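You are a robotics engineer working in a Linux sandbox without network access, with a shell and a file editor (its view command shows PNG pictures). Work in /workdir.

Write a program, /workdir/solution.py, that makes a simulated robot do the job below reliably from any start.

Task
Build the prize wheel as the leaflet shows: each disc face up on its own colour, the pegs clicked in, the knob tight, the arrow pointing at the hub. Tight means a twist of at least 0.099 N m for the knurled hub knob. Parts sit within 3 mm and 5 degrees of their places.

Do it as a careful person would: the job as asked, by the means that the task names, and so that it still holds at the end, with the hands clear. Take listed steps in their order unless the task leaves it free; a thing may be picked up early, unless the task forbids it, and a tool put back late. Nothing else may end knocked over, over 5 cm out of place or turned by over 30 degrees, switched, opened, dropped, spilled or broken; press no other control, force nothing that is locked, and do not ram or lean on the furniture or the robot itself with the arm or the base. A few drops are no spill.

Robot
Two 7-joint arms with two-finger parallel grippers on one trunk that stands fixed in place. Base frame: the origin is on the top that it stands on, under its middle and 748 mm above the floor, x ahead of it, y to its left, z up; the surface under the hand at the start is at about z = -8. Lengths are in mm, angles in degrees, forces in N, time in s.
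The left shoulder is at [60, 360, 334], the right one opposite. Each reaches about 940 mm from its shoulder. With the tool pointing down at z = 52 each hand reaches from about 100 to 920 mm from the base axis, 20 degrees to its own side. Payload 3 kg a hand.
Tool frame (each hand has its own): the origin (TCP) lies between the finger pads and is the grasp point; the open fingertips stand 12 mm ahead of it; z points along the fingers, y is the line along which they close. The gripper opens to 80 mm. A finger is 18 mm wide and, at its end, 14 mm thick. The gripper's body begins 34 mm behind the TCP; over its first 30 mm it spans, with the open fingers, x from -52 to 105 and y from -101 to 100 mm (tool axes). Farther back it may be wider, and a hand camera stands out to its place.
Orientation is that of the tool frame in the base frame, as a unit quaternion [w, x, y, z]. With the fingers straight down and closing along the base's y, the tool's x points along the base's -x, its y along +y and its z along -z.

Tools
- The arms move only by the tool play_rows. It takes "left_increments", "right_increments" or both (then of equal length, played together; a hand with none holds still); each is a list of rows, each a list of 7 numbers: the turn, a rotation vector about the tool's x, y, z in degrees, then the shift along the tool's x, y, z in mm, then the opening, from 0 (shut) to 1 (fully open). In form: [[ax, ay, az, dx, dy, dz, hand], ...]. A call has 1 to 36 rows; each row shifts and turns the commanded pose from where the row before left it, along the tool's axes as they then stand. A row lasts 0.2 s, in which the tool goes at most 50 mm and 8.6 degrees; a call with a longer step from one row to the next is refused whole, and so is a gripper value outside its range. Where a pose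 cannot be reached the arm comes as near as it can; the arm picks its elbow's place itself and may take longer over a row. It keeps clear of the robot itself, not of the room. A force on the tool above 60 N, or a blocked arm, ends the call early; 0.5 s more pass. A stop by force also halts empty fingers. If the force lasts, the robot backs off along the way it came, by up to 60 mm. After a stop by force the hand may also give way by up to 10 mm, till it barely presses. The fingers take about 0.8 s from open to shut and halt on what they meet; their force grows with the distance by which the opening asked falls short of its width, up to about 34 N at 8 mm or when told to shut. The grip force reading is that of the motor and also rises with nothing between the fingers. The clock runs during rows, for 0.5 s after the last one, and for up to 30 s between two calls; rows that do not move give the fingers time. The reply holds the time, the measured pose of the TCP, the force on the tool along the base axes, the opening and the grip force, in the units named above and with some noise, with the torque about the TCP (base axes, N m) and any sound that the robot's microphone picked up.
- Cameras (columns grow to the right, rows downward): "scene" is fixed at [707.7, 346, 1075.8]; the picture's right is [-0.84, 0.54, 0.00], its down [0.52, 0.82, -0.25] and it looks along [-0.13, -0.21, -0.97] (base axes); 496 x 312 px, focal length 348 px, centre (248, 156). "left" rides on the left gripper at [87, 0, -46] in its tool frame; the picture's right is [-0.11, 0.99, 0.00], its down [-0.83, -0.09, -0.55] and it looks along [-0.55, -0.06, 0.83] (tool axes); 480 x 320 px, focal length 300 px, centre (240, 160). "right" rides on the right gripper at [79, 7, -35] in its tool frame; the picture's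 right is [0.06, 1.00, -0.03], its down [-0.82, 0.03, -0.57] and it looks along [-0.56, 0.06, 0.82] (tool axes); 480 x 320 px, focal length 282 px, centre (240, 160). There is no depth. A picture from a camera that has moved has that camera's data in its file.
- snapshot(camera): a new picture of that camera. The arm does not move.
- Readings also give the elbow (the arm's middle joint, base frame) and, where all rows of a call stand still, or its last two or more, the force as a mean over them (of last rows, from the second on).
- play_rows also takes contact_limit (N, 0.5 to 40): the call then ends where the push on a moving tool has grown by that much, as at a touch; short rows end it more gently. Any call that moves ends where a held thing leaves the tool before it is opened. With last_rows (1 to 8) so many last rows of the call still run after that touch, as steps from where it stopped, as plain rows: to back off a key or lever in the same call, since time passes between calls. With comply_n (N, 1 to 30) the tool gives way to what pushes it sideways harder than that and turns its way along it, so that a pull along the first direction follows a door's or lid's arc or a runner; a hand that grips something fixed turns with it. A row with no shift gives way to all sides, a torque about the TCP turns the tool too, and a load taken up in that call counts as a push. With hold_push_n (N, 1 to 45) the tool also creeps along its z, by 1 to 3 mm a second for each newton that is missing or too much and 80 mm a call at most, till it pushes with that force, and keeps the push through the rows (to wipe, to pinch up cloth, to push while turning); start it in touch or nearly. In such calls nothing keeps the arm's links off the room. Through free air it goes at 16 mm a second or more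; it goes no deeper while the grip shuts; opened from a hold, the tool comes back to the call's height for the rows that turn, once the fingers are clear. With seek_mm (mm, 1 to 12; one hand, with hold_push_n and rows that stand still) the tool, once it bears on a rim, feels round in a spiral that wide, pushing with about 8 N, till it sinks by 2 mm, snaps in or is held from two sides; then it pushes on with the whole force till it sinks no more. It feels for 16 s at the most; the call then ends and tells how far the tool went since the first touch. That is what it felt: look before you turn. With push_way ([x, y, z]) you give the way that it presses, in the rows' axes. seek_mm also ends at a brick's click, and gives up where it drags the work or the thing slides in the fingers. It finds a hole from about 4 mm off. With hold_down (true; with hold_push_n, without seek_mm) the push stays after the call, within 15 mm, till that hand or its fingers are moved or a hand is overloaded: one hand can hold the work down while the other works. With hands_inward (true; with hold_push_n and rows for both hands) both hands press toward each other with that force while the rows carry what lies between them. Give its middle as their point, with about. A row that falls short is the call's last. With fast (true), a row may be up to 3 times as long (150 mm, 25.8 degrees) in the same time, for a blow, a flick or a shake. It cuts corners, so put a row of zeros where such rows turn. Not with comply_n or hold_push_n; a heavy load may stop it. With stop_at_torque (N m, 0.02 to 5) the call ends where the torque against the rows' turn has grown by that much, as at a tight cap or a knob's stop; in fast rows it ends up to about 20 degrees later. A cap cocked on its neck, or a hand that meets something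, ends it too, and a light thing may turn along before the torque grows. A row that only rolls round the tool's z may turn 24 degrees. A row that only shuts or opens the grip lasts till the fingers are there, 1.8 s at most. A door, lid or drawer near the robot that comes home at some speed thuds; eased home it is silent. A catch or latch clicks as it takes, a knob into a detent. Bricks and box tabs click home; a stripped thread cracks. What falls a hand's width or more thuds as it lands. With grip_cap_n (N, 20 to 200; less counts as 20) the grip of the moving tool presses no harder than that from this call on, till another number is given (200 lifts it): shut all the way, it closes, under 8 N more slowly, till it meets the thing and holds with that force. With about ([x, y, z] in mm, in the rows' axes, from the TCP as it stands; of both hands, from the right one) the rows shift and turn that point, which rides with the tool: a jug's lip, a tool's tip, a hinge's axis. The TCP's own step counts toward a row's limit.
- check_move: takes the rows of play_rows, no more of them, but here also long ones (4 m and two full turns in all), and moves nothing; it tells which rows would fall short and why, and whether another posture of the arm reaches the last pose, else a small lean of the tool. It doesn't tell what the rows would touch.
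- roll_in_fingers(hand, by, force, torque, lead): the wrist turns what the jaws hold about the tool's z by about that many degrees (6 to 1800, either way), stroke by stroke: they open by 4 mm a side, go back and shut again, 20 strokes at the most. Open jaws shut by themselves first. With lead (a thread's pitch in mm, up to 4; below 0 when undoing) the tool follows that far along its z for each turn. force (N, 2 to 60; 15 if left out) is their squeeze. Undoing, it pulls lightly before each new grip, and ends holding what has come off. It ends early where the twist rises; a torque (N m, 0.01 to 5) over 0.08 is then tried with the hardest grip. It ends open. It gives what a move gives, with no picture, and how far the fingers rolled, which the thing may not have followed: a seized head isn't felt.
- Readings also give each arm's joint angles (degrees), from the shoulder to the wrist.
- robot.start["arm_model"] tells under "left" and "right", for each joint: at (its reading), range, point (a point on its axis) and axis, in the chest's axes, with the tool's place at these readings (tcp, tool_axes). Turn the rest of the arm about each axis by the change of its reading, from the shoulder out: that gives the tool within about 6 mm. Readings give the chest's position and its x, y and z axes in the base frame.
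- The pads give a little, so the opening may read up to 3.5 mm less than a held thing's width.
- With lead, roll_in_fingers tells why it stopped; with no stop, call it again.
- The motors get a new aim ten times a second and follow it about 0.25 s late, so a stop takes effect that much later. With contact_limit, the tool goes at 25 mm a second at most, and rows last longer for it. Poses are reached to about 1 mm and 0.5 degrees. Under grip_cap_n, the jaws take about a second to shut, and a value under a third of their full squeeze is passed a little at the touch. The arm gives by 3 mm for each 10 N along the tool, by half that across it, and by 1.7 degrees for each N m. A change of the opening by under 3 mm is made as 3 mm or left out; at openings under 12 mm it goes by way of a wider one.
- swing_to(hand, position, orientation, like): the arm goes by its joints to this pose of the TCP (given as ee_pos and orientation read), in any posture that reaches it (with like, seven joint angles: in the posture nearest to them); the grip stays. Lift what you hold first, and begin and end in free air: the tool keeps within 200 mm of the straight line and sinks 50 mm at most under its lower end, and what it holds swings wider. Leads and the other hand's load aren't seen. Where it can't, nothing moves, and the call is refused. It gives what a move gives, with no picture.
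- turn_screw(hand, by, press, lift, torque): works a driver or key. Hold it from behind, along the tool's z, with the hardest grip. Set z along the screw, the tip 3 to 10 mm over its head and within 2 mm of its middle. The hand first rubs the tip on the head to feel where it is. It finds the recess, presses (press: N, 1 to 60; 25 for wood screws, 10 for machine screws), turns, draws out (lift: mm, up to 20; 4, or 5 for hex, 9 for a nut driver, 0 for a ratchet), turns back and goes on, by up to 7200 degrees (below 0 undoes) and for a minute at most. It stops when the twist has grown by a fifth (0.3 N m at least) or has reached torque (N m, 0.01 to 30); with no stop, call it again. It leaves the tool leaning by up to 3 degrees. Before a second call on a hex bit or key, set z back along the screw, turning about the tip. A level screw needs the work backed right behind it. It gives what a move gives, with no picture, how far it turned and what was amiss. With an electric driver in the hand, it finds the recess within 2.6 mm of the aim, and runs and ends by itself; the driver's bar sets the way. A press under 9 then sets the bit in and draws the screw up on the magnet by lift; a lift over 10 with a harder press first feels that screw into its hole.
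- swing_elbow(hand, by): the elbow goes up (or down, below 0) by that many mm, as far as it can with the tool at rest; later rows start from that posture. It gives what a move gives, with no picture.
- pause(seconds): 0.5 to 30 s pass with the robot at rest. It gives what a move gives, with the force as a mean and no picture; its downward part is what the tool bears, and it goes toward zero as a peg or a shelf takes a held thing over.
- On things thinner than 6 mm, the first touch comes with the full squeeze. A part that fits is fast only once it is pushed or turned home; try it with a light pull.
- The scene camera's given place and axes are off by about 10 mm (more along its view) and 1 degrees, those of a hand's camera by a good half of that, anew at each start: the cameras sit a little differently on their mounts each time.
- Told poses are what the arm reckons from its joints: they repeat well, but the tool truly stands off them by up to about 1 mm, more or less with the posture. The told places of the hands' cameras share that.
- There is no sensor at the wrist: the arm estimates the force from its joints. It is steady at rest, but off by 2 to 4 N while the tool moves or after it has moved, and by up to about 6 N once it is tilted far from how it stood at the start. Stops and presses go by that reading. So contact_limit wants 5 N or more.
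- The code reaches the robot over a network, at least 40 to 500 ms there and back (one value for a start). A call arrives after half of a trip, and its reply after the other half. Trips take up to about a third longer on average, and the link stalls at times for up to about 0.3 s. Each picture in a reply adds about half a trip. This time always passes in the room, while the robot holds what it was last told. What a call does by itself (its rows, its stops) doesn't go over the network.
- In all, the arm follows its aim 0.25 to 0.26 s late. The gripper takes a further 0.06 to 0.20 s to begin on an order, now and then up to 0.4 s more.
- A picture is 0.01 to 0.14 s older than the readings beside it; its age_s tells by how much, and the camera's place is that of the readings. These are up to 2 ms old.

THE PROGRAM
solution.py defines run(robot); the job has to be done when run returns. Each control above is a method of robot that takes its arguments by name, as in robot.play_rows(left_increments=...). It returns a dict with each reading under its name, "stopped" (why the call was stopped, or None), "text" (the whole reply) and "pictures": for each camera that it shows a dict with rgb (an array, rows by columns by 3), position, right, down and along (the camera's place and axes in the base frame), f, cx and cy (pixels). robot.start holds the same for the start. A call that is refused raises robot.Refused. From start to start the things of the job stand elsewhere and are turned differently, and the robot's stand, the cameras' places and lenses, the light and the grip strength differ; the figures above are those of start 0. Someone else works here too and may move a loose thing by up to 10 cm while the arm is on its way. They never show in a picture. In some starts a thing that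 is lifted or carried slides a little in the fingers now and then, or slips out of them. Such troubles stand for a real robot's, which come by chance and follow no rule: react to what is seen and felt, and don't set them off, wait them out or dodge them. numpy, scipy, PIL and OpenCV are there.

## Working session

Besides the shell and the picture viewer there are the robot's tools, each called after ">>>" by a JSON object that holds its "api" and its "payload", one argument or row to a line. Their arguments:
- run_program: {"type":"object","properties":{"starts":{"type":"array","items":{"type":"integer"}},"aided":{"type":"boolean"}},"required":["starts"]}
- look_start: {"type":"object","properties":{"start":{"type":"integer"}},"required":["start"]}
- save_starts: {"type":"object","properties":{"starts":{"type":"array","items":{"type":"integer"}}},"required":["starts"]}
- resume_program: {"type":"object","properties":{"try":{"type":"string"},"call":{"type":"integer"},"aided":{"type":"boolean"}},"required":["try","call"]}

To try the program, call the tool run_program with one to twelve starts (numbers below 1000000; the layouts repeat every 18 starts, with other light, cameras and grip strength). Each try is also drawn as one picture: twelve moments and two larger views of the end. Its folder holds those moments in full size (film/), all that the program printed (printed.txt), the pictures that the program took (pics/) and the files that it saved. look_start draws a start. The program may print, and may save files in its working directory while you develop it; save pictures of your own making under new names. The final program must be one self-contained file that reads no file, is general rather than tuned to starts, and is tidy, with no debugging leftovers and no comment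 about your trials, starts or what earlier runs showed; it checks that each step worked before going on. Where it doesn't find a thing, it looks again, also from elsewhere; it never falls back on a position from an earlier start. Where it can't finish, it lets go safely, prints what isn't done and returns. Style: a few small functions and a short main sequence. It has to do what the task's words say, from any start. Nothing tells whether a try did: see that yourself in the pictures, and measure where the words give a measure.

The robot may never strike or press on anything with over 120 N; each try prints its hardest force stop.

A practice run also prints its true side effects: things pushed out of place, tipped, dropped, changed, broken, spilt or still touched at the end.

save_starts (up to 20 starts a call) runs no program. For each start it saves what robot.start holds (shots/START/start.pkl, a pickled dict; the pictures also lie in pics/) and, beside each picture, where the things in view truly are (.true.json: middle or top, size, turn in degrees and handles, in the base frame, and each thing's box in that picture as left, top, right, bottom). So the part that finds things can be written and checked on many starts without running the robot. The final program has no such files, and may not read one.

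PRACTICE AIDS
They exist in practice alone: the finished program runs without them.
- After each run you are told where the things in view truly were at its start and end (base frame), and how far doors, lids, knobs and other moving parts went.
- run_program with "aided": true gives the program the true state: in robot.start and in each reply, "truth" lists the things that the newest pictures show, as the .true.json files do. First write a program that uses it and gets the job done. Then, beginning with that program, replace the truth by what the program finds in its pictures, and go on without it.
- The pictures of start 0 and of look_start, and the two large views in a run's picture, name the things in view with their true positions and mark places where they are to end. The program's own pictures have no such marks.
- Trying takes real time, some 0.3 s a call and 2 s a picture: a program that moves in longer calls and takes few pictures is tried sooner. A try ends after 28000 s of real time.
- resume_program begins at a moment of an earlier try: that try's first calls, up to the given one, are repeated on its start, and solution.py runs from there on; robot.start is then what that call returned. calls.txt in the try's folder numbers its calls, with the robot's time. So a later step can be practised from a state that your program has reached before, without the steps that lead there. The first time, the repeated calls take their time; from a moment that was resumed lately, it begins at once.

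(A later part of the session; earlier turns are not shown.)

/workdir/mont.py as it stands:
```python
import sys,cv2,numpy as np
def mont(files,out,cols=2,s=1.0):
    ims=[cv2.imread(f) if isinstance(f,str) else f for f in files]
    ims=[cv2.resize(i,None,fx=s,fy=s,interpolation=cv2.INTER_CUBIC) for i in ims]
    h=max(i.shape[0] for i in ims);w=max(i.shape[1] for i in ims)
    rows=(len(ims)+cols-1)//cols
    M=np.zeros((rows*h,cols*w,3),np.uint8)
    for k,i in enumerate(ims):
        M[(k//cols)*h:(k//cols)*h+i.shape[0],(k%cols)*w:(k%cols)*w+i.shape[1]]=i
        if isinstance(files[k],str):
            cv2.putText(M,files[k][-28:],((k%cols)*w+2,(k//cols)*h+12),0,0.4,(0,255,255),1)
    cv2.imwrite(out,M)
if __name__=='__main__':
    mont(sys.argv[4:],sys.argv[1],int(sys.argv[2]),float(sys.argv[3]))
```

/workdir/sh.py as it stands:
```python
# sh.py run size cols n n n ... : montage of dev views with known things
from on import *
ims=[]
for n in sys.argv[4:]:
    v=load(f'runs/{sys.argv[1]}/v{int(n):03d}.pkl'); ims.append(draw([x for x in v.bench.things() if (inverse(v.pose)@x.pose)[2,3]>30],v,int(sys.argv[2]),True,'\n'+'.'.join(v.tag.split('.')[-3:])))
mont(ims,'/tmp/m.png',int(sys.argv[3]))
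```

```bash
cd /workdir && cat src/d_vision.py src/e_hand.py
```

```text
# ---------------------------------------------------------------- vision

class Lens:
    """How a hand's camera truly sits, against where it is told to be."""
    error = np.eye(4)


def camera_pose(picture):
    pose = shift(picture["position"])
    pose[:3, :3] = Rotation.from_matrix(np.c_[picture["right"], picture["down"], picture["along"]]).as_matrix()
    return pose


class View:
    """A picture from a hand's camera. blockers are clouds of points that stand in its way."""

    def __init__(self, picture, told, lens, blockers):
        self.rgb = picture["rgb"].astype(np.float32)
        self.told, self.lens, self.focal = told, lens, picture["f"]
        self.intrinsics = np.array([[self.focal, 0, picture["cx"] - .5], [0, self.focal, picture["cy"] - .5], Z])
        self.free = np.zeros(self.rgb.shape[:2], np.float32)
        self.free[3:-3, 3:-3] = 1
        for cloud in blockers:
            hull = cv2.convexHull(self.pixels(cloud).astype(np.int32))
            cv2.fillConvexPoly(self.free, hull, 0)
            cv2.polylines(self.free, [hull], True, 0, 9)

    @property
    def pose(self):
        return self.told @ self.lens.error

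    def pixels(self, points, change=np.eye(4)):
        matrix = self.intrinsics @ inverse(self.pose @ change)[:3]
        return cv2.perspectiveTransform(points.reshape(1, -1, 3), matrix).reshape(*points.shape[:-1], 2)

    def outline(self, thing, fine=False):
        """Points on the thing's edges in sight, their pixels, the outward normals there, and their weights."""
        rows = thing.edges(self.pose[:3, 3], fine)
        pixels, along, out = (self.pixels(thing.at(rows[:, :3] + .1 * step)) for step in (0, rows[:, 3:6], rows[:, 6:9]))
        normals = unit(along - pixels)[:, ::-1] * [1, -1]
        normals *= np.sign(((out - pixels) * normals).sum(1, keepdims=True))
        return rows[:, :3], pixels, normals, np.linalg.norm(along - pixels, axis=1) * (CREASE + (1 - CREASE) * rows[:, 9])

    @functools.lru_cache(32)
    def toned(self, tone):
        return blurred(tone(self.rgb), .6)

    @functools.lru_cache(64)
    def field(self, tone, blur):
        """For each pixel: how a sharp edge there runs, whatever its contrast, and whether it is in sight."""
        down, right = np.gradient(blurred(self.toned(tone), .7) - blurred(self.toned(tone), 4), axis=(0, 1))
        slope = (right + 1j * down).astype(np.complex64)
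        run = (slope * (slope if tone is colour else -abs(slope))).mean(-1)
        field = blurred(np.dstack([run.real, run.imag, (abs(slope) ** 2).mean(-1)]), blur)
        field[..., 2] = ndimage.maximum_filter(field[..., 2], int(2 * blur) * 2 + 3) + FAINT / blur
        return field * (self.free / field[..., 2])[..., None]


FAINT, CREASE, RING, EMBLEM = 8, .5, .7, 72


def blurred(image, spread):
    return cv2.GaussianBlur(image, (0, 0), spread).reshape(image.shape)


def sample(image, pixels):
    flat = pixels.reshape(-1, pixels.shape[-2], 2).astype(np.float32)
    return cv2.remap(image, flat, None, cv2.INTER_LINEAR).reshape(*pixels.shape[:-1], -1)


def support(thing, views, offsets=np.zeros(3), blur=0):
    """The share of the thing's edges that the views bear out, if it is shifted by each offset; blur is in mm."""
    total = count = full = 0
    for view in views:
        points, _, normals, weights = view.outline(thing, fine=not blur)
        run = weights * (normals @ [1, 1j]) ** (2 if thing.part.tone is colour else 1)
        spread = np.clip(round(blur * view.focal / np.linalg.norm(view.pose[:3, 3] - thing.place)), .7, 6)
        shifted = (np.tile(offsets, len(points)) + thing.at(points).ravel()).reshape(*offsets.shape[:-1], -1, 3)
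        field = sample(view.field(thing.part.tone, spread), view.pixels(shifted)).reshape(*offsets.shape[:-1], -1)
        total = total + field @ np.c_[run.real, run.imag, 0 * run.real].astype(np.float32).ravel()
        count, full = count + field[..., 2::3] @ weights, max(full, min(weights.sum(), 130 * np.median(weights)))
    return total / (np.maximum(count, .6 * full) + .1 * full)


def certainty(thing, views):
    """The thing's support, less what any long straight edge would give it."""
    scores = support(thing, views, np.vstack([np.zeros(3), at_height(polar(16, np.arange(0, 360, 6)), 0)]))
    return scores[0] - RING * max(0, np.minimum(scores[1:31], scores[31:]).max())


def search(guesses, views, reach, step):
    """Shift each guess over a level grid; gives the support and the thing wherever it peaks, the best first."""
    grid = np.arange(-(reach // step), reach // step + 1) * step
    offsets = at_height(np.stack(np.meshgrid(grid, grid), -1), 0)
    found = []
    for guess in guesses:
        seeing = [view for view in views if sample(view.free, view.pixels(guess.place + offsets)).any()]
        if seeing:
            scores = support(guess, seeing, offsets, step / 2)
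            peaks = (scores == ndimage.maximum_filter(scores, 5)) & (scores > max(.12, .7 * scores.max()))
            found += [(score, guess.after(shift(offset))) for score, offset in zip(scores[peaks], offsets[peaks])]
    return sorted(found, key=lambda pair: -pair[0])


def apart(found, gap, rivals=1):
    """Of things that stand closer together than the gap, keep only the first few."""
    kept = []
    for score, thing in found:
        if sum(np.linalg.norm((thing.middle - other.middle)[:2]) < gap for other in kept) < rivals:
            kept.append(thing)
            yield score, thing


def match(thing, view, width):
    """Pair the thing's edges with the picture's edges up to width pixels from them."""
    points, pixels, normals, _ = view.outline(thing, fine=width < 4)
    steps = np.arange(-width - 1.25, width + 1.3, .25)
    across = pixels[:, None] + normals[:, None] * steps[:, None]
    tone = view.toned(thing.part.tone)
    profile = np.mean([sample(tone, across + k * normals[:, None, ::-1] * [1, -1]) for k in (-1, 0, 1)], 0)
    fall = ndimage.uniform_filter1d(profile[:, :-6] - profile[:, 6:], 3, 1)
    fall = np.sqrt((fall ** 2).mean(-1)) if thing.part.tone is colour else fall[..., 0]
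    steps, before, here, after = steps[4:-4], fall[:, :-2], fall[:, 1:-1], fall[:, 2:]
    peaks = here * (here >= before) * (here > after)
    best = np.arange(len(points)), (peaks * np.exp(-(steps / width) ** 2)).argmax(1)
    offset = steps[best[1]] + .125 * (after - before)[best] / np.maximum((2 * here - before - after)[best], 1e-6)
    good = (peaks[best] > 2.5) & (sample(view.free, across).min((1, 2)) > .5)
    return view, points[good], (pixels + normals * offset[:, None])[good], normals[good]


def adjust(thing, matches, slack, tolerance):
    """Move the thing onto its matched edges.

    slack tells how far each of these is likely to be off: x, y, z (mm), the turns about them (degrees)
    and, if given, the size (percent) and the same six of the camera.
    """
    matches = [entry for entry in matches if len(entry[1])]
    if not matches:
        return thing
    slack = np.r_[slack, np.zeros(13 - len(slack)), .5]
    free = np.flatnonzero(slack)

    def changed(values):
        d = np.zeros(14)
        d[free] = values * slack[free]
        new = thing.after(shift(thing.place + d[:3]) @ turn(d[3:6]) @ shift(-thing.place))
        return replace(new, size=thing.size * (1 + d[6] / 100)), shift(d[7:10]) @ turn(d[10:13]), d[13]

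    def misses(values):
        new, camera, swell = changed(values)
        return np.concatenate([((view.pixels(new.at(points), camera) - pixels) * normals).sum(1) + swell
                               for view, points, pixels, normals in matches])

    values, steps = np.zeros(len(free)), np.eye(len(free))
    for _ in range(2):
        miss = misses(values)
        slopes = np.array([misses(values + 1e-3 * step) - miss for step in steps]) / 1e-3
        miss -= values @ slopes
        for _ in range(6):
            weighted = slopes / (tolerance ** 2 + (miss + values @ slopes) ** 2) * .5
            values = -np.linalg.solve(weighted @ slopes.T + steps, weighted @ miss)
    new, camera, _ = changed(values)
    lens = matches[0][0].lens
    lens.error = lens.error @ camera
    return new


def fit(thing, views, slack, widths=(5, 4, 3, 2, 1.5)):
    for width in widths:
        thing = adjust(thing, [match(thing, view, width) for view in views], slack, width / 3)
    return thing


def best_fit(starts, views, slack):
    return max((fit(start, views, slack) for start in starts), key=lambda thing: support(thing, views))


def resting(part, size, places):
    return [Thing(part, shift(place), size).fitting(part, rest) for place in places for rest in part.rests]


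def hunt(guesses, views, reach, step, slack, tries=3):
    """Search round the guesses and fit the best finds; gives them as search does, but with their certainty."""
    found = (pair for pair in search(guesses, views, reach, step) if has_its_colour(pair[1], views))
    fitted = [fit(thing, views, slack) for _, thing in itertools.islice(apart(found, 18, 3), tries)]
    return list(apart(sorted([(certainty(thing, views), thing) for thing in fitted], key=lambda pair: -pair[0]), 11))


def along_sight(view, point, shifts):
    return [point + unit(point - view.pose[:3, 3]) * by for by in shifts]


def calibrate(wheel, views, height_slack, size_slack):
    """Find how the camera sits on its hand from views of the wheel, and with it the wheel's true pose."""
    matches = []
    for view in views:
        guesses = [wheel.after(shift(place - wheel.place)) for place in along_sight(view, wheel.place, range(-60, 61, 6))]
        for _, guess in search(guesses, [view], 36, 3)[:1]:
            alone = fit(guess, [view], (9, 9, 9, 2, 2, 3))
            matches += [match(alone, view, 2)] * bool(support(alone, [view]) > .3)
    expect(len(matches) >= 3, "the wheel is not seen well")
    slack = (20, 20, height_slack, 0, 0, 3, size_slack, 8, 8, 15, .7, .7, .7)
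    for tolerance in 20, 3, 1:
        wheel = adjust(wheel, matches, slack, tolerance)
    return fit(wheel, views, slack, (3, 2, 2, 1.5))


def colours_at(points, views):
    return np.vstack([sample(view.rgb, view.pixels(points))[sample(view.free, view.pixels(points))[:, 0] > .5] for view in views])


def hue_at(points, views):
    """The hue there, in linear light so that glare leaves it alone."""
    colours = colours_at(points, views) ** 2.2
    return bearing_of(np.median(unit(colours @ polar(1, np.array([0, 120, 240]))), 0)) if len(colours) else np.nan


def has_its_colour(thing, views):
    points = .6 * thing.at(thing.part.prisms[0].skin(3)) + .4 * thing.middle
    colours = colours_at(points, views)
    if thing.part.pale:
        return 2 * np.sum(colours.min(1) > .42 * colours.max(1) + 5) > len(colours)
    return thing.part.hues[0] <= hue_at(points, views) <= thing.part.hues[1]


def disc_hue(disc, views):
    return hue_at(disc.at(at_height(polar(19, np.arange(0, 360, 10)), 14.5)), views)


def field_hues(wheel, views):
    """The hues of the wheel's fields, from beside their rings."""
    spots = [np.vstack([polar(30, angle + np.arange(-15, 16, 5)), polar(95, angle + np.arange(-18, 19, 3))])
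             for angle in range(0, 360, 60)]
    return np.array([hue_at(wheel.at(at_height(xy, 0)), views) for xy in spots])


def emblem(disc, views):
    """How much the middle of the disc's upper face stands out from its border; only its front bears an emblem."""
    middle, border = (colours_at(disc.at(at_height(polar(radii, np.arange(0, 3600, 37)), 15)), views)
                      for radii in (np.linspace(1, 9, 98), 19))
    return np.percentile((middle - np.median(border, 0)).max(1), 75) if len(middle) and len(border) else 0


# ---------------------------------------------------------------- the hands

STILL = np.zeros(6)
FINGERTIP = 12
FINGER = np.array([(x, share * np.interp(z, (-22, -6), (25, 14)), z) for x in np.linspace(-9, 9, 5)
                   for share in np.linspace(0, 1, 4) for z in (-34, -22, -14, -6, 2, 7, FINGERTIP)])


def raised(pose, by, up=Z):
    return shift(by * up) @ pose


def difference(pose, other):
    """How far apart two poses are, a degree counting as two millimetres."""
    return np.linalg.norm((pose - other)[:3] * [81, 81, 81, 1])


def box(low, high, gap):
    return np.array(list(itertools.product(*(np.linspace(a, b, int((b - a) / gap) + 2) for a, b in zip(low, high)))))


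def rows_through(poses, stride, spin):
    rows = []
    for start, end in zip(poses, poses[1:]):
        angles, offset = turn_of(inverse(start) @ end), (end - start)[:3, 3]
        count = int(np.ceil(max(np.linalg.norm(offset) / stride, np.linalg.norm(angles) / spin) - 1e-4))
        rows += [np.r_[angles, offset @ (start @ turn(angles * k / count))[:3, :3]] / count for k in range(count)]
    return rows


class Hand:
    """An arm with its gripper and camera. held is the thing in its fingers, in the tool's frame."""

    def __init__(self, robot, side):
        self.robot, self.side, self.sign = robot, side, 1 if side == "left" else -1
        self.opening, self.held, self.heard, self.lens = 80, None, "", Lens()
        self.read(robot.start)
        self.mount = inverse(self.pose) @ camera_pose(robot.start["pictures"][side])
        self.joints = Joints(robot.start["arm_model"][side], shift(robot.start["chest position"]))

    def read(self, reply):
        self.pose = shift(reply[self.side + "_ee_pos"])
        self.pose[:3, :3] = Rotation.from_quat(np.roll(reply[self.side + "_orientation"], -1)).as_matrix()
        self.angles, self.force = np.array(reply[self.side + "_joint angles"]), np.array(reply[self.side + "_ft_force"])
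        self.width = reply[self.side + "_gripper_width"]

    def call(self, control, **arguments):
        try:
            reply = getattr(self.robot, control)(**arguments)
        except self.robot.Refused as refusal:
            raise Mishap(str(refusal)) from None
        self.read(reply)
        self.heard += reply.get("heard") or ""
        return reply

    def play(self, rows=(), **options):
        rows = rows or [STILL]
        for first in range(0, len(rows), 36):
            increments = [[*map(float, row), self.opening / 80] for row in rows[first:first + 36]]
            reply = self.call("play_rows", **{self.side + "_increments": increments}, **options)
            if self.held and (self.width < 3 or "left the tool" in (reply["stopped"] or "")):
                lost, self.held = self.held, None
                raise Mishap(f"the {lost.part.name} slipped out of the fingers")
            if reply["stopped"]:
                break
        return reply

    @property
    def span(self):
        return self.width if self.held else self.opening

    def load(self):
        return [self.held.at(self.held.part.skin)] if self.held else []

    def fingers(self, width):
        return [(FINGER + Y * width / 2) * [1, sign, 1] for sign in (1, -1)]

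    def body(self):
        camera = (self.mount @ self.lens.error)[:3, 3]
        return np.vstack([box((-21, -101, -90), (21, 101, -34), 22), box((-52, -17, -80), (-20, 17, -44), 20),
                          box(camera - (11, 25, 35), camera + (25, 25, -2), 20), box((-50, -50, -280), (50, 50, -110), 60)])

    def posture(self, goal):
        """The joint angles in which the arm best reaches the goal, or None."""
        seeds = [(-20 * self.sign, 10, 0, 120, 0, 50, wrist) for wrist in (-140, 40)]
        found = [angles for angles in (self.joints.solve(goal, seed) for seed in seeds) if angles is not None]
        return min(found, key=self.joints.strain, default=None)

    def unwind(self, height):
        """Rise to the height and bring the elbow back up."""
        pose = raised(self.pose, max(0, height - self.pose[2, 3]))
        angles = self.posture(pose)
        if angles is not None:
            self.move(pose, stride=50)
            with contextlib.suppress(Mishap):
                self.call("swing_to", hand=self.side, position=pose[:3, 3].tolist(), like=angles.tolist(),
                          orientation=np.roll(Rotation.from_matrix(pose[:3, :3]).as_quat(), 1).tolist())

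    def path(self, goal):
        """Poses on the straight line to the goal that turn the way in which the joints can follow."""
        angles = self.posture(goal)
        expect(angles is not None, "a place is out of reach")
        count = int(max(np.linalg.norm((goal - self.pose)[:3, 3]) / 55, abs(angles - self.angles).max() / 15))
        poses = []
        for share in np.linspace(0, 1, count + 2)[1:-1]:
            poses.append(self.joints.forward(self.angles + share * (angles - self.angles))[0])
            poses[-1][:3, 3] = (self.pose + share * (goal - self.pose))[:3, 3]
        return [self.pose, *poses, goal]

    def fly(self, path, heights):
        """Rise, follow the path no lower than the heights, and come down to its end."""
        above = [raised(pose, max(0, height - pose[2, 3])) for pose, height in zip(path, ndimage.maximum_filter1d(heights, 3))]
        legs = [path[0], above[0]], above, [above[-1], path[-1]]
        reply = self.play([row for leg in legs for row in rows_through(leg, 65, 22) + [STILL]] + [STILL], fast=True)
        expect(difference(self.pose, path[-1]) < 20, reply["stopped"] or "the arm fell short")

    def move(self, *poses, stride=25):
        self.play(rows_through([self.pose, *poses], stride, 8))

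    def close_in(self, goal, up=Z):
        """Come down to the goal in short steps, each making up for most of what the last one missed."""
        self.move(raised(goal, 10.5, up), raised(goal, 8, up))
        for gap in 4, 0:
            miss = (goal - self.pose)[:3, 3] + gap * up
            aim = shift(.7 * miss + .3 * (miss @ up) * up) @ self.pose
            self.move(raised(aim, 2.5, up), aim)

    def short_of(self, goal, up=Z):
        return (self.pose - goal)[:3, 3] @ up

    def feel_to(self, goal, up=Z):
        """Go straight down as far as the goal, or until something is touched."""
        self.play(rows_through([self.pose, raised(self.pose, -self.short_of(goal, up), up)], 2.5, 3), contact_limit=6)

    def ease_off(self, way=-Z):
        for _ in range(5):
            if self.force[2] > 7:
                self.move(raised(self.pose, .33 * self.force[2], -way))

    def seek(self, reach):
        self.play([STILL] * 7, hold_push_n=10, push_way=(-self.pose[2, :3]).tolist(), seek_mm=reach)
        self.ease_off()

    def click(self):
        """Press on until a snap is heard or the hand sinks too far; the push leans to the shoulder, as the arm gives outward."""
        way, start = unit(at_height((self.joints.points[1] - self.pose[:3, 3])[:2] / 3000, -1)), self.pose
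        for _ in range(14):
            if "snap" not in self.heard and self.force[2] < 47 and self.short_of(start) > -9:
                self.move(raised(self.pose, 3, way))
        self.ease_off(way)

    def open(self, width):
        self.opening, self.held = float(min(width, 80)), None
        self.play()

    def grip(self, thing):
        self.open(0)
        expect(self.width > 4, f"the fingers shut without the {thing.part.name}")
        self.held = thing.after(inverse(self.pose))
        self.held.pose[1, 3] = 0

    def snap(self):
        """A view past the fingers and what they hold, and the same view of the held thing in the tool's frame."""
        picture = self.robot.snapshot(camera=self.side)["pictures"][self.side]
        fingers = self.fingers(self.width)
        return (View(picture, camera_pose(picture), self.lens, [moved(self.pose, cloud) for cloud in fingers + self.load()]),
                View(picture, self.mount, self.lens, fingers))

    def viewpoint(self, target, distance, yaw, slant, roll):
        """The tool's pose in which its camera looks at the target."""
        camera = shift(target) @ turn(Z * yaw) @ turn(-Y * slant) @ shift(0, 0, distance) @ DOWN @ turn((90 + roll) * Z)
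        return camera @ inverse(self.mount @ self.lens.error)
```

```bash
cd /workdir && cat dev.py key.sh lg.sh on.py | head -170; grep -n "Mishap" runs/027_start23/log.txt runs/027_start34/log.txt | cut -c1-200
```

```text
# ================================================================ DEV ONLY
import pickle, sys, time, base64, zlib, traceback
np.set_printoptions(suppress=True, precision=1, linewidth=200)
PARTS = {p.name: p for p in list(globals().values()) if isinstance(p, Part)}
D = dict(n=0, calls=0, t=0, log=[], truth=[], bench=None, events=[])
def pack(t): return t and (t.part.name, t.pose.tolist(), float(t.size), [pack(x) for x in t.load], float(t.hue), float(t.score))
def unpack(t): return t and Thing(PARTS[t[0]], np.array(t[1]), t[2], tuple(unpack(x) for x in t[3]), t[4], t[5])
def state(b):
    plain = {k: (v.tolist() if isinstance(v, (np.ndarray, np.generic)) else v) for k, v in vars(b).items() if k not in ('robot', 'hands', 'left', 'right', 'fixed', 'loose', 'filled', 'busy', 'chosen', 'failed', 'missed')}
    return dict(plain=plain, fixed={k: pack(v) for k, v in b.fixed.items()}, loose=[pack(t) for t in b.loose], filled={p.name: v for p, v in b.filled.items()},
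                busy=b.busy.side, hands=[(float(h.opening), pack(h.held), h.lens.error.tolist(), h.mount.tolist(), h.pose.tolist(), h.angles.tolist(), h.width) for h in b.hands], step=D.get('step'), call=D['calls'])
def restore(b, s):
    for k, v in s['plain'].items(): setattr(b, k.replace('twisted', 'tight'), np.array(v) if isinstance(v, list) else v)
    b.fixed = {k: unpack(v) for k, v in s['fixed'].items()}; b.loose = [unpack(t) for t in s['loose']]
    b.filled = {PARTS[k]: v for k, v in s['filled'].items()}; b.busy = getattr(b, s['busy'])
    for h, x in zip(b.hands, s['hands']): h.opening, h.held, h.lens.error, h.mount = x[0], unpack(x[1]), np.array(x[2]), np.array(x[3])
def log(*a):
    with open('log.txt', 'a') as f: print(f"{D['calls']:4d} {D['t']:6.1f}", *a, file=f)
def stack():
    return [f.name for f in traceback.extract_stack() if f.name in NAMES]
NAMES = {k for k, v in list(globals().items()) + list(vars(Bench).items()) + list(vars(Hand).items()) if callable(v)} - {'run', 'carry_out', 'call', 'play', 'snap', 'stack', 'log'}
TRUE = {'bearing': ('bearing', 6), 'knob': ('knob', 8.5), 'post': ('pointer post', 37), 'peg': ('peg', 0), 'disc': ('disc', 7.5), 'wheel': ('six', 10), 'arrow': ('arrow', 6), 'stand': ('stand', 19.5), 'spindle': ('stand', 19.5)}
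def vs(t):
    if t is None: return 'None'
    out = f'{t.part.name} {t.place} tilt {t.tilt:.0f}'
    if t.part.name in TRUE:
        n, z = TRUE[t.part.name]; c = t.at([9.5 * (n == 'arrow'), 0, z])
        T = [x for x in D['truth'] if n in x['name']]
        if T:
            x = min(T, key=lambda x: np.linalg.norm(c - x['centre'])); out += f" ERR {c - x['centre']} true tilt {x['tilt']} {x['name'][:6]}"
    return out
class Spy:
    def __init__(s, robot): s.robot, s.start, s.Refused = robot, robot.start, robot.Refused
    def __getattr__(s, name):
        def f(**k):
            D['calls'] += 1
            r = getattr(s.robot, name)(**k)
            if name == 'snapshot':
                D['truth'] = r.get('truth') or []; b = D['bench']; p = r['pictures'][k['camera']]; tag = '.'.join(stack())
                D['n'] += 1
                pickle.dump(dict(picture={k: v for k, v in p.items() if k != 'rgb'}, side=k['camera'], truth=D['truth'], state=state(b), tag=tag), open(f"v{D['n']:03d}.pkl", 'wb'))
                cv2.imwrite(f"v{D['n']:03d}.png", p['rgb'][..., ::-1]); log('PIC', D['n'], k['camera'], tag)
                return r
            D['t'] = r.get('time', D['t']); side = k.get('hand') or ('left' if 'left_increments' in k else 'right')
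            extra = {a: v for a, v in r.items() if not a.startswith(('left', 'right', 'stopped in', 'stops so', 'chest', 'text', 'time', 'truth', 'pictures')) and v}
            log('  ', side[0], '.'.join(stack()[-2:]), len(k.get(side + '_increments', '')), r[side + '_ee_pos'], 'F', r[side + '_ft_force'], 'w', r[side + '_gripper_width'], 'q', np.round(r[side + '_joint angles']).astype(int)[[2, 3, 4, 5, 6]], {a[:8]: str(v).split('hand): ')[-1][:70].replace('the force on the tool changed by as much as was asked; the commanded p', 'TOUCH') for a, v in extra.items()} or '')
            return r
        return f
def watch(owner, name, show):
    old = owner[name] if isinstance(owner, dict) else getattr(owner, name)
    def wrapper(*a, **k):
        r = old(*a, **k)
        try: log(name.upper(), show(r, *a, **k))
        except Exception as e: log(name.upper(), 'LOGFAIL', repr(e))
        return r
    owner.__setitem__(name, wrapper) if isinstance(owner, dict) else setattr(owner, name, wrapper)
G = globals()
watch(Bench, 'inspect', lambda r, b, g, v: f'guess {g.place} {g.score:.2f} -> {vs(r)} ' + (f'c {certainty(r, v):.2f}' if r else ''))
watch(Bench, 'scan', lambda r, b, s, parts, *a: ''.join(f'\n        {t.score:.2f} hue {t.hue:.0f} {vs(t)}' for t in b.loose if t.part in parts and t.score > t.part.sure))
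watch(Bench, 'travel', lambda r, b, h, g, **k: f'miss {difference(h.pose, g):.1f}')
watch(G, 'best_grip', lambda r, b, h, t, a=0: f'{r[0][:3, 3]} x {r[0][:3, 0]} open {r[1]:.0f} crowd {b.crowding(h, *r):.1f} z {r[0][:3, 2]}')
watch(G, 'pick', lambda r, b, *a: f'held {b.busy.held.place} {turn_of(b.busy.held.pose)}')
watch(G, 'hover', lambda r, b, h, *a, **k: f'goal {r[:3, 3]} x {r[:3, 0]} crowd {b.crowding(h, r, h.span):.1f} held {h.held.place} {vs(h.held.after(h.pose))}')
watch(G, 'lower', lambda r, h, g, e: f'{r:.1f} off {(h.pose - g)[:2, 3]}')
watch(G, 'measure_wheel', lambda r, b: f"size {b.size:.3f} table {b.table:.1f} {b.right.lens.error[:3, 3]} {vs(b.loose[0])}")
watch(G, 'view_fixture', lambda r, b, h, n: vs(b.fixed[n]) + str([(x['size'], x['foot_top_z']) for x in D['truth'] if 'stand' in x['name']]))
watch(G, 'view_wheel', lambda r, b, h: vs(b.fixed['wheel']) + f" yaw {bearing_of(b.fixed['wheel'].pose[:2, 0]):.1f} sup {support(b.fixed['wheel'], r):.2f}")
watch(G, 'take_stock', lambda r, b, h: {p.name: v for p, v in b.filled.items()})
_init, _carry, _run, _print = Bench.__init__, carry_out, run, print
def print(*a, **k):
    if 'file' not in k: log('PRINT', *a)
    _print(*a, **k)
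def init(b, robot):
    _init(b, robot); D['bench'] = b
    if RESUME: restore(b, RESUME)
Bench.__init__ = init
def carry_out(b, part, is_done, work):
    D['step'] = D.get('step', -1) + 1
    if RESUME and D['step'] < RESUME['step'] or D['step'] in SKIP: return True
    def done(b):
        pickle.dump(state(b), open(f"s{D['calls']:04d}.pkl", 'wb')); log('=====', is_done.__name__)
        if D['t'] > LIMIT: raise SystemError('time limit')
        return is_done(b)
    return _carry(b, part, done, work)
def run(robot):
    spy = Spy(robot)
    if RESUME:
        D['calls'] = RESUME['call'] + 1
        fake = dict(position=[0, 0, 0], right=X, down=Y, along=Z)
        spy.start = dict(robot.pause(seconds=.5), arm_model=ARM, pictures=dict(left=fake, right=fake))
    try: _run(spy)
    except SystemError: pass
    except Exception: print(traceback.format_exc()[-500:])
    print('end', D['t'], 'calls', D['calls'], 'pics', D['n'])
#!/bin/bash
# key.sh run marker [pattern]
sed -n "/$2/,\$p" runs/$1/log.txt | grep "${3:-INSPECT\|BEST\|PRINT\|LOWER\|HOVER\|heard\|PICK}" | sed 's/, / /g; s/  */ /g; s/\[ /[/g; s/ \]/]/g; s/guess \[[^]]*\]//' | cut -c1-${W:-150}
#!/bin/bash
# lg.sh run from to [exclude]
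grep -v "${4:-TRAVEL\|close_in\|PIC}" runs/$1/log.txt | awk -v a=$2 -v b=$3 '{if ($1 ~ /^[0-9]+$/) c=$1} c>=a && c<=b' | sed 's/, / /g; s/  */ /g' | cut -c1-${W:-190}
# harness for views saved by dev.py
import glob,pickle,time,sys,os
os.environ['OMP_NUM_THREADS']='1'; os.environ['OPENBLAS_NUM_THREADS']='1'
for f in sorted(glob.glob('src/*.py')): exec(compile(open(f).read(),f,'exec'))
from mont import mont
np.set_printoptions(suppress=True,precision=2,linewidth=200)
PARTS={p.name:p for p in list(globals().values()) if isinstance(p,Part)}
def unpack(t): return t and Thing(PARTS[t[0]],np.array(t[1]),t[2],tuple(unpack(x) for x in t[3]),t[4],t[5])
START=pickle.load(open(sorted(glob.glob('shots/*/start.pkl'))[0],'rb'))
class Rb: start=START
def meta(f): return pickle.load(open(f,'rb'))
def shots(pattern,tag=''): return [f for f in sorted(glob.glob(f'runs/{pattern}/v*.pkl')) if tag in meta(f)['tag']]
def nxt(f,k=1): return f[:-7]+'%03d.pkl'%(int(f[-7:-4])+k)
def bench_of(s):
    b=Bench(Rb)
    for k,v in s['plain'].items(): setattr(b,k,np.array(v) if isinstance(v,list) else v)
    b.fixed={k:unpack(v) for k,v in s['fixed'].items()}; b.loose=[unpack(t) for t in s['loose']]
    b.filled={PARTS[k]:v for k,v in s['filled'].items()}; b.busy=getattr(b,s['busy'])
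    for h,x in zip(b.hands,s['hands']): h.opening,h.held,h.lens.error,h.mount,h.pose,h.angles,h.width=x[0],unpack(x[1]),np.array(x[2]),np.array(x[3]),np.array(x[4]),np.array(x[5]),x[6]
    return b
def load(f):
    m=meta(f); b=bench_of(m['state']); h=getattr(b,m['side']); p=dict(m['picture'],rgb=cv2.imread(f[:-3]+'png')[...,::-1])
    class R:
        def snapshot(camera): return dict(pictures={camera:p})
    h.robot=R; v,own=h.snap(); v.own,v.bench,v.hand,v.truth,v.tag,v.name=own,b,h,m['truth'],m['tag'],f.split('/')[1].replace('_start','/')+':'+f[-7:-4]
    own.name=v.name; return v
def true(v,name,near=None):
    T=[t for t in v.truth if name in t['name']]
    return T if near is None else min(T,key=lambda t:np.linalg.norm(near-t['centre']),default=None)
def draw(things,v,size=320,whole=False,label='',margin=1.4):
    uv=np.vstack([v.outline(t)[1] for t in things]+[np.zeros((0,2))]); W=H=size
    if whole or not len(uv): sc=size/320; c=v.intrinsics[:2,2]; W=size*3//2
    else: c=(uv.min(0)+uv.max(0))/2; sc=size/(np.ptp(uv,axis=0).max()*margin)
    o=np.array([W,H])/2
    im=cv2.convertScaleAbs(cv2.warpAffine((v.rgb*(.8+.2*v.free[...,None]))[...,::-1].copy(),np.c_[np.eye(2)*sc,o-sc*c],(W,H),flags=cv2.INTER_CUBIC),alpha=1.15)
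    for p in np.clip((uv-c)*sc+o,-99,9999): cv2.circle(im,(int(p[0]*16),int(p[1]*16)),12,(255,255,0),-1,cv2.LINE_AA,4)
    for i,l in enumerate((v.name+' '+label).split('\n')):
        cv2.putText(im,l,(2,12+13*i),0,.42,(0,0,0),3,cv2.LINE_AA); cv2.putText(im,l,(2,12+13*i),0,.42,(0,255,255),1,cv2.LINE_AA)
    return im
TABLE=[-8.0,-6.3,-6.2,-3.9,-6.0,-9.2,-2.5,-.7,-5,-7.4,-7.8,-8.1,-3.8,-8.6,-.1,-2.3,-5.8,-.1]
def layout(f): return int(f.split('_start')[1].split('/')[0])%18
def starts():
    import json; out={}
    for f in sorted(glob.glob('shots/*/**/*.true.json',recursive=True),key=lambda f:int(f.split('/')[1])):
        T=json.load(open(f)); T=[v for v in T.values() if isinstance(v,list) and v and isinstance(v[0],dict)]
        d=out.setdefault(int(f.split('/')[1]),{})
        for t in (T[0] if T else []): d[(t['name'],tuple(t.get('centre',())))]=t
    return {k:list(v.values()) for k,v in out.items()}
runs/027_start23/log.txt:707: 453  837.6 PRINT Mishap: the peg slipped out of the fingers
runs/027_start23/log.txt:755: 478  879.7 PRINT Mishap: the fingers met something beside the peg
runs/027_start23/log.txt:967: 647 1058.0 PRINT Mishap: the peg does not go into its socket
runs/027_start23/log.txt:1132: 785 1182.2 PRINT Mishap: the peg does not go into its socket
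runs/027_start23/log.txt:1292: 908 1312.2 PRINT Mishap: the wheel is no longer where it was
runs/027_start23/log.txt:1639:1151 1655.1 PRINT Mishap: the wheel is no longer where it was
runs/027_start34/log.txt:768: 485  939.3 PRINT Mishap: the peg is no longer where it was
runs/027_start34/log.txt:889: 563 1076.3 PRINT Mishap: the peg is no longer where it was
runs/027_start34/log.txt:1060: 657 1281.7 PRINT Mishap: the peg is no longer where it was
runs/027_start34/log.txt:1203: 738 1439.0 PRINT Mishap: the peg is no longer where it was
runs/027_start34/log.txt:1284: 786 1512.3 PRINT Mishap: the peg is no longer where it was
```

```bash
cd /workdir && W=170 ./lg.sh 027_start23 435 560 "TRAVEL\|close_in\|travel.fly\|ease_off" | head -120
```

```text
 435 808.0 l let_go.move 2 [547.2 50.2 90.1] F [2.5 -1.4 -0.2] w 18.9 q [ 14 121 -12 33 -19] 
 435 808.0 ===== pegs_are_in
 437 810.2 PIC 106 left pegs_are_in.take_stock.view_wheel.look
 439 813.0 PIC 107 left pegs_are_in.take_stock.view_wheel.look
 439 813.0 VIEW_WHEEL wheel [463.7 71.3 27.6] tilt 0 ERR [-0.3 0.3 0.9] true tilt 0 six-co yaw 136.0 sup 0.61
 439 813.0 TAKE_STOCK {'disc': [5 2 0 1 4 3] 'peg': [2 1 3]}
 441 816.7 PIC 108 left place_peg.take.find.look_round.look
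 443 819.9 PIC 109 left place_peg.take.find.look_round.look
 443 819.9 INSPECT guess [635.7 372.8 7.9] 0.34 -> peg [634.4 373.1 7.9] tilt 90 ERR [-0.6 0.1 -0.1] true tilt 90 rim pe c 0.30
 443 819.9 BEST_GRIP [634.2 372.8 15.7] x [-0.5 0.8 -0. ] open 37 crowd 1.2 z [ 0. -0. -1.]
 445 824.2 PIC 110 left place_peg.take.pick
 449 828.9 l grasp.feel_to 6 [634.7 372.5 15.6] F [4.0 -0.6 1.9] w 36.9 q [ 8 119 -11 25 -53] 
 450 829.9 l grip.open 1 [634.7 372.6 15.6] F [3.5 -1.6 1.9] w 28.2 q [ 8 119 -11 25 -53] 
 451 831.0 l grasp.move 3 [634.6 372.6 39.1] F [2.7 -1.7 -0.9] w 28.2 q [ 8 120 -10 27 -54] 
 451 831.0 PICK held [0.3 0. 7.7] [-90.8 -52.3 -90.8]
 453 837.6 l lay_down.feel_to 11 [600.3 440.0 14.2] F [1.3 -2.4 2.9] w 9.9 q [ 17 124 -25 23 -111] {'stopped': 'the held thing left the tool; the commanded pose is now th
 453 837.6 PRINT Mishap: the peg slipped out of the fingers
 454 838.5 l recover.move 2 [599.7 439.6 43.8] F [3.3 -0.9 -1.4] w 9.9 q [ 20 126 -23 26 -112] 
 454 838.5 ===== pegs_are_in
 456 841.8 PIC 111 left pegs_are_in.take_stock.view_wheel.look
 458 844.0 PIC 112 left pegs_are_in.take_stock.view_wheel.look
 458 844.0 VIEW_WHEEL wheel [463.7 71.3 27.6] tilt 0 ERR [-0.3 0.3 0.9] true tilt 0 six-co yaw 136.0 sup 0.58
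 458 844.0 TAKE_STOCK {'disc': [5 2 0 1 4 3] 'peg': [2 1]}
 460 848.1 PIC 113 left place_peg.take.find.scan.look
 462 850.1 PIC 114 left place_peg.take.find.scan.look
 464 852.0 PIC 115 left place_peg.take.find.scan.look
 464 852.0 SCAN 
 0.32 hue 13 peg [699.9 271.3 -3.5] tilt 90 ERR [-0.1 0.3 0.5] true tilt 90 rim pe
 0.22 hue 15 peg [761.3 346.2 -3.5] tilt 90 ERR [61.3 75.2 0.5] true tilt 90 rim pe
 0.34 hue 12 peg [453.5 610.9 -3.5] tilt 90 ERR [-143.5 208.9 -182.5] true tilt 57 rim pe
 0.32 hue 24 peg [598. 331.9 7.9] tilt 90 ERR [ 0. -0.1 -0.1] true tilt 90 rim pe
 0.21 hue 22 peg [750.8 362.9 -3.5] tilt 90 ERR [50.8 91.9 0.5] true tilt 90 rim pe
 466 862.8 PIC 116 left place_peg.take.find.look_round.look
 468 865.9 PIC 117 left place_peg.take.find.look_round.look
 468 865.9 INSPECT guess [453.5 610.9 -3.5] 0.34 -> None 
 470 869.4 PIC 118 left place_peg.take.find.look_round.look
 472 872.6 PIC 119 left place_peg.take.find.look_round.look
 472 872.6 INSPECT guess [699.9 271.3 -3.5] 0.32 -> peg [699.9 271.1 -3.5] tilt 90 ERR [-0.1 0.1 0.5] true tilt 90 rim pe c 0.28
 472 872.6 BEST_GRIP [701.8 262.9 4.3] x [ 0.2 -1. -0. ] open 21 crowd 1.5 z [-0. 0. -1.]
 474 875.4 PIC 120 left place_peg.take.pick
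 478 879.7 l grasp.feel_to 6 [701.3 262.7 13.7] F [2.0 -0.2 0.0] w 20.7 q [ -7 102 9 33 105] {'stopped': 'TOUCH'}
 478 879.7 PRINT Mishap: the fingers met something beside the peg
 479 880.7 l recover.move 2 [701.4 262.9 43.8] F [2.8 -0.6 0.1] w 21.0 q [ -8 103 9 36 105] 
 479 880.7 ===== pegs_are_in
 481 883.8 PIC 121 left pegs_are_in.take_stock.view_wheel.look
 483 886.6 PIC 122 left pegs_are_in.take_stock.view_wheel.look
 483 886.6 VIEW_WHEEL wheel [463.6 71.1 27.6] tilt 0 ERR [-0.4 0.1 0.9] true tilt 0 six-co yaw 136.0 sup 0.60
 483 886.6 TAKE_STOCK {'disc': [5 2 0 1 4 3] 'peg': [2 1]}
 485 890.2 PIC 123 left place_peg.take.find.scan.look
 487 892.3 PIC 124 left place_peg.take.find.scan.look
 489 894.2 PIC 125 left place_peg.take.find.scan.look
 489 894.2 SCAN 
 0.35 hue 24 peg [597.2 332.1 7.9] tilt 90 ERR [-0.8 0.1 -0.1] true tilt 90 rim pe
 0.32 hue 13 peg [699.7 271.4 -3.5] tilt 90 ERR [-0.3 0.4 0.5] true tilt 90 rim pe
 0.31 hue 13 peg [681.5 247. -3.5] tilt 90 ERR [0.5 0. 0.5] true tilt 90 rim pe
 491 904.6 PIC 126 left place_peg.take.find.look_round.look
 493 907.4 PIC 127 left place_peg.take.find.look_round.look
 493 907.4 INSPECT guess [597.2 332.1 7.9] 0.35 -> peg [597.8 332.1 7.9] tilt 90 ERR [-0.2 0.1 -0.1] true tilt 90 rim pe c 0.35
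 493 907.4 BEST_GRIP [603.8 338.1 15.7] x [ 0.7 0.7 -0. ] open 21 crowd 1.1 z [-0. -0. -1.]
 495 912.0 PIC 128 left place_peg.take.pick
 499 916.7 l grasp.feel_to 6 [603.9 337.4 15.6] F [2.2 0.0 1.2] w 21.0 q [ 30 123 -43 28 -103] 
 500 917.7 l grip.open 1 [603.9 337.4 15.6] F [2.0 0.0 1.2] w 9.6 q [ 30 123 -43 28 -103] 
 501 918.8 l grasp.move 3 [603.6 337.7 39.9] F [2.0 -2.0 -0.9] w 9.6 q [ 33 125 -40 30 -105] 
 501 918.8 PICK held [-8. 0. 7.7] [ 0.2 -90.1 0.1]
 507 931.2 r hand_over.feel_to 7 [500.4 277.7 117.6] F [-0.3 0.2 1.6] w 24.3 q [14 89 65 18 -8] 
 508 932.3 r grip.open 1 [500.5 277.4 117.4] F [-0.2 -0.2 1.4] w 9.9 q [14 89 65 18 -8] 
 509 933.3 l hand_over.open 1 [500.4 300.5 105.7] F [1.8 -1.9 1.5] w 24.6 q [ 68 146 12 29 -113] 
 510 934.4 r hand_over.move 3 [500.7 231.2 163.2] F [-0.9 1.5 0.4] w 9.9 q [ 15 100 67 20 -10] 
 511 935.4 l hand_over.move 2 [500.3 321.9 127.2] F [1.3 -1.6 1.7] w 24.6 q [ 72 145 12 34 -114] 
 512 936.4 l unwind.move 2 [500.7 322.0 190.6] F [1.3 -1.9 2.0] w 24.6 q [ 87 146 14 41 -110] 
 513 939.6 l travel.unwind 0 [500.7 322.0 191.0] F [1.2 -1.2 0.9] w 24.6 q [ 10 142 53 59 -138] 
 516 945.2 PIC 129 right place_peg.hover
 516 945.2 HOVER goal [548.5 48.2 60.4] x [-1. 0.3 -0. ] crowd 0.3 held [ 0.1 0. 16.6] peg [549.3 50.8 67.6] tilt 0 ERR [ 0.3 -0.2 -0.4] true tilt 1 rim pe
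 520 949.7 r lower.feel_to 8 [549.0 48.7 70.5] F [0.2 0.2 2.6] w 9.9 q [-20 106 20 38 42] {'stopped': 'TOUCH'}
 520 949.7 LOWER 10.1 off [0.5 0.5]
 521 950.4 r click.move 1 [548.3 48.0 70.0] F [0.8 0.4 6.2] w 9.9 q [-20 106 20 38 42] 
 522 951.2 r click.move 1 [548.3 47.9 69.7] F [0.6 1.0 10.8] w 9.9 q [-20 106 20 38 42] 
 523 951.9 r click.move 1 [549.0 48.4 69.3] F [-0.3 0.7 15.8] w 9.9 q [-20 106 20 38 42] 
 524 952.7 r click.move 1 [549.1 48.4 69.1] F [-0.5 0.7 21.3] w 9.9 q [-20 106 20 38 42] 
 525 953.4 r click.move 1 [549.0 48.5 68.9] F [-0.1 0.7 24.9] w 9.9 q [-20 106 20 38 42] 
 526 954.2 r click.move 1 [549.3 48.7 68.7] F [-0.1 0.1 30.8] w 9.9 q [-20 106 20 38 42] 
 527 954.9 r click.move 1 [549.2 48.8 68.5] F [0.2 0.2 35.7] w 9.9 q [-20 106 20 37 42] 
 528 955.7 r click.move 1 [549.6 48.9 68.3] F [-1.4 0.4 41.6] w 9.9 q [-20 106 20 37 42] 
 529 956.4 r click.move 1 [549.7 48.9 68.3] F [-1.1 0.5 45.2] w 9.9 q [-20 106 20 37 42] 
 530 957.2 r click.move 1 [549.7 48.9 68.2] F [-0.9 0.4 50.5] w 9.9 q [-20 106 20 37 42] 
 535 961.6 PIC 130 right place_peg.hover
 535 961.6 HOVER goal [548.4 49.3 60.4] x [-1. 0.3 -0. ] crowd 0.3 held [ 0.1 0. 16.6] peg [548.6 49.8 65.6] tilt 0 ERR [-0.4 -0.2 -0.4] true tilt 1 rim pe
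 539 966.1 r lower.feel_to 8 [547.5 50.2 70.3] F [1.9 0.2 1.8] w 9.9 q [-19 106 20 38 42] {'stopped': 'TOUCH'}
 539 966.1 LOWER 9.9 off [0.7 0.4]
 540 966.8 r click.move 1 [547.3 49.9 69.9] F [1.8 0.3 6.1] w 9.9 q [-19 106 20 38 42] 
 541 967.6 r click.move 1 [547.3 50.0 69.6] F [2.3 0.2 10.9] w 9.9 q [-19 106 20 38 42] 
 542 968.3 r click.move 1 [547.6 50.3 69.4] F [1.8 -0.1 14.8] w 9.9 q [-19 106 20 38 42] 
 543 969.1 r click.move 1 [547.8 50.9 69.0] F [1.5 -0.6 20.1] w 9.9 q [-19 106 20 38 42] 
 544 969.8 r click.move 1 [548.0 50.9 68.8] F [1.3 -0.8 26.1] w 9.9 q [-19 106 20 38 42] 
 545 970.6 r click.move 1 [548.0 50.7 68.6] F [0.9 0.1 29.7] w 9.9 q [-19 106 20 37 42] 
 546 971.3 r click.move 1 [548.0 50.5 68.3] F [1.5 0.3 34.7] w 9.9 q [-19 106 20 37 42] 
 547 972.1 r click.move 1 [548.3 50.8 68.1] F [0.3 -0.3 40.7] w 9.9 q [-19 106 20 37 42] 
 548 972.8 r click.move 1 [548.5 50.9 68.0] F [0.5 -0.3 44.5] w 9.9 q [-19 106 20 37 42] 
 549 973.6 r click.move 1 [548.4 50.9 67.8] F [0.8 -0.3 49.8] w 9.9 q [-19 106 20 37 42] 
 554 978.0 PIC 131 right place_peg.hover
 554 978.0 HOVER goal [548.1 48.4 60.4] x [-1. 0.3 -0. ] crowd 0.3 held [ 0.1 0. 16.6] peg [548.3 49.9 65.6] tilt 0 ERR [ 0.3 -0.1 -0.4] true tilt 1 rim pe
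 558 982.5 r lower.feel_to 8 [550.6 48.2 70.6] F [2.7 -1.1 2.6] w 9.9 q [-19 106 19 38 43] {'stopped': 'TOUCH'}
 558 982.5 LOWER 10.2 off [0.9 0.3]
 559 983.2 r click.move 1 [550.6 47.8 69.6] F [2.6 -0.9 7.0] w 9.9 q [-19 106 19 38 43] 
 560 984.0 r click.move 1 [550.4 47.8 69.3] F [2.8 -1.1 12.2] w 9.9 q [-19 106 19 38 43] 
```

```bash
cd /workdir && ./py sh.py 027_start23 320 3 105 106 107 111 112 129 && W=150 ./lg.sh 027_start23 400 435 "TRAVEL\|close_in\|travel.fly\|ease_off" | cut -c1-150 | tail -40
```

```text
 400 765.8 l let_go.open 1 [404.7 9.3 54.5] F [2.0 -0.2 0.3] w 19.2 q [ 11 138 -13 20 72] 
 401 767.0 l let_go.move 2 [404.3 9.6 94.9] F [2.6 -0.1 0.0] w 19.2 q [ 14 139 -10 25 69] 
 401 767.0 ===== pegs_are_in
 403 769.6 PIC 100 left pegs_are_in.take_stock.view_wheel.look
 405 772.4 PIC 101 left pegs_are_in.take_stock.view_wheel.look
 405 772.4 VIEW_WHEEL wheel [464.2 71.3 27.6] tilt 0 ERR [0.2 0.3 0.9] true tilt 0 six-co yaw 135.5 sup 0.61
 405 772.4 TAKE_STOCK {'disc': [5 2 0 1 4 3] 'peg': [2 1]}
 407 776.1 PIC 102 left place_peg.take.find.look_round.look
 409 779.3 PIC 103 left place_peg.take.find.look_round.look
 409 779.3 INSPECT guess [585.1 377.7 18.4] 0.39 -> peg [585. 378.3 18.4] tilt 0 ERR [0. 0.3 0.4] true tilt 0 rim pe c 0.35
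 409 779.3 BEST_GRIP [585. 378.3 30.6] x [-0.7 0.7 -0. ] open 25 crowd 0.1 z [ 0. -0. -1.]
 411 783.0 PIC 104 left place_peg.take.pick
 415 788.0 l grasp.feel_to 7 [585.1 379.0 31.2] F [1.0 -0.5 2.9] w 25.2 q [ 5 130 -8 21 -41] 
 416 788.9 l grip.open 1 [585.1 379.0 31.2] F [0.9 -0.6 3.0] w 10.2 q [ 5 130 -8 21 -41] 
 417 790.1 l grasp.move 3 [584.6 378.4 55.1] F [3.0 -1.4 -0.4] w 10.2 q [ 5 131 -7 24 -42] 
 417 790.1 PICK held [-0.5 0. 12.8] [ 68.8 165.8 0.4]
 419 793.3 PIC 105 left place_peg.hover
 419 793.3 HOVER goal [549.2 48.6 56.6] x [-0.5 0.9 0. ] crowd 0.2 held [-0.5 0. 12.8] peg [550.1 49.8 67.9] tilt 0 ERR [0.1 0.8 0.9] true tilt 1 rim 
 423 798.1 l lower.feel_to 8 [549.9 48.4 62.4] F [3.0 -0.2 3.0] w 10.2 q [ 12 119 -14 30 -18] {'stopped': 'TOUCH'}
 423 798.1 LOWER 5.8 off [ 0.7 -0.2]
 424 798.9 l click.move 1 [549.7 48.9 61.7] F [1.9 -1.1 7.1] w 10.2 q [ 12 120 -14 30 -18] 
 425 799.6 l click.move 1 [549.4 49.0 61.2] F [1.7 -1.0 10.9] w 10.2 q [ 12 120 -14 30 -18] 
 426 800.4 l click.move 1 [549.0 48.8 60.7] F [-0.4 0.1 18.5] w 10.2 q [ 12 120 -14 30 -18] 
 427 801.1 l click.move 1 [548.8 48.7 60.6] F [-0.9 -0.3 22.8] w 10.2 q [ 12 120 -14 30 -18] 
 428 801.9 l click.move 1 [548.7 48.6 60.5] F [-3.4 1.0 29.7] w 10.2 q [ 12 120 -14 30 -18] 
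 429 802.6 l click.move 1 [548.6 48.6 60.3] F [-4.4 0.6 35.5] w 10.2 q [ 12 120 -14 30 -18] 
 430 803.4 l click.move 1 [548.7 48.3 60.0] F [-2.7 -0.2 40.1] w 10.2 q [ 12 120 -14 29 -18] 
 431 804.1 l click.move 1 [548.3 48.6 50.8] F [2.4 -1.1 25.7] w 10.2 q [ 12 120 -14 28 -18] {'heard': 'snap'}
 434 807.0 l let_go.open 1 [548.5 49.9 51.4] F [1.5 -0.7 -0.2] w 18.9 q [ 12 120 -14 29 -18] 
 435 808.0 l let_go.move 2 [547.2 50.2 90.1] F [2.5 -1.4 -0.2] w 18.9 q [ 14 121 -12 33 -19] 
 435 808.0 ===== pegs_are_in
```

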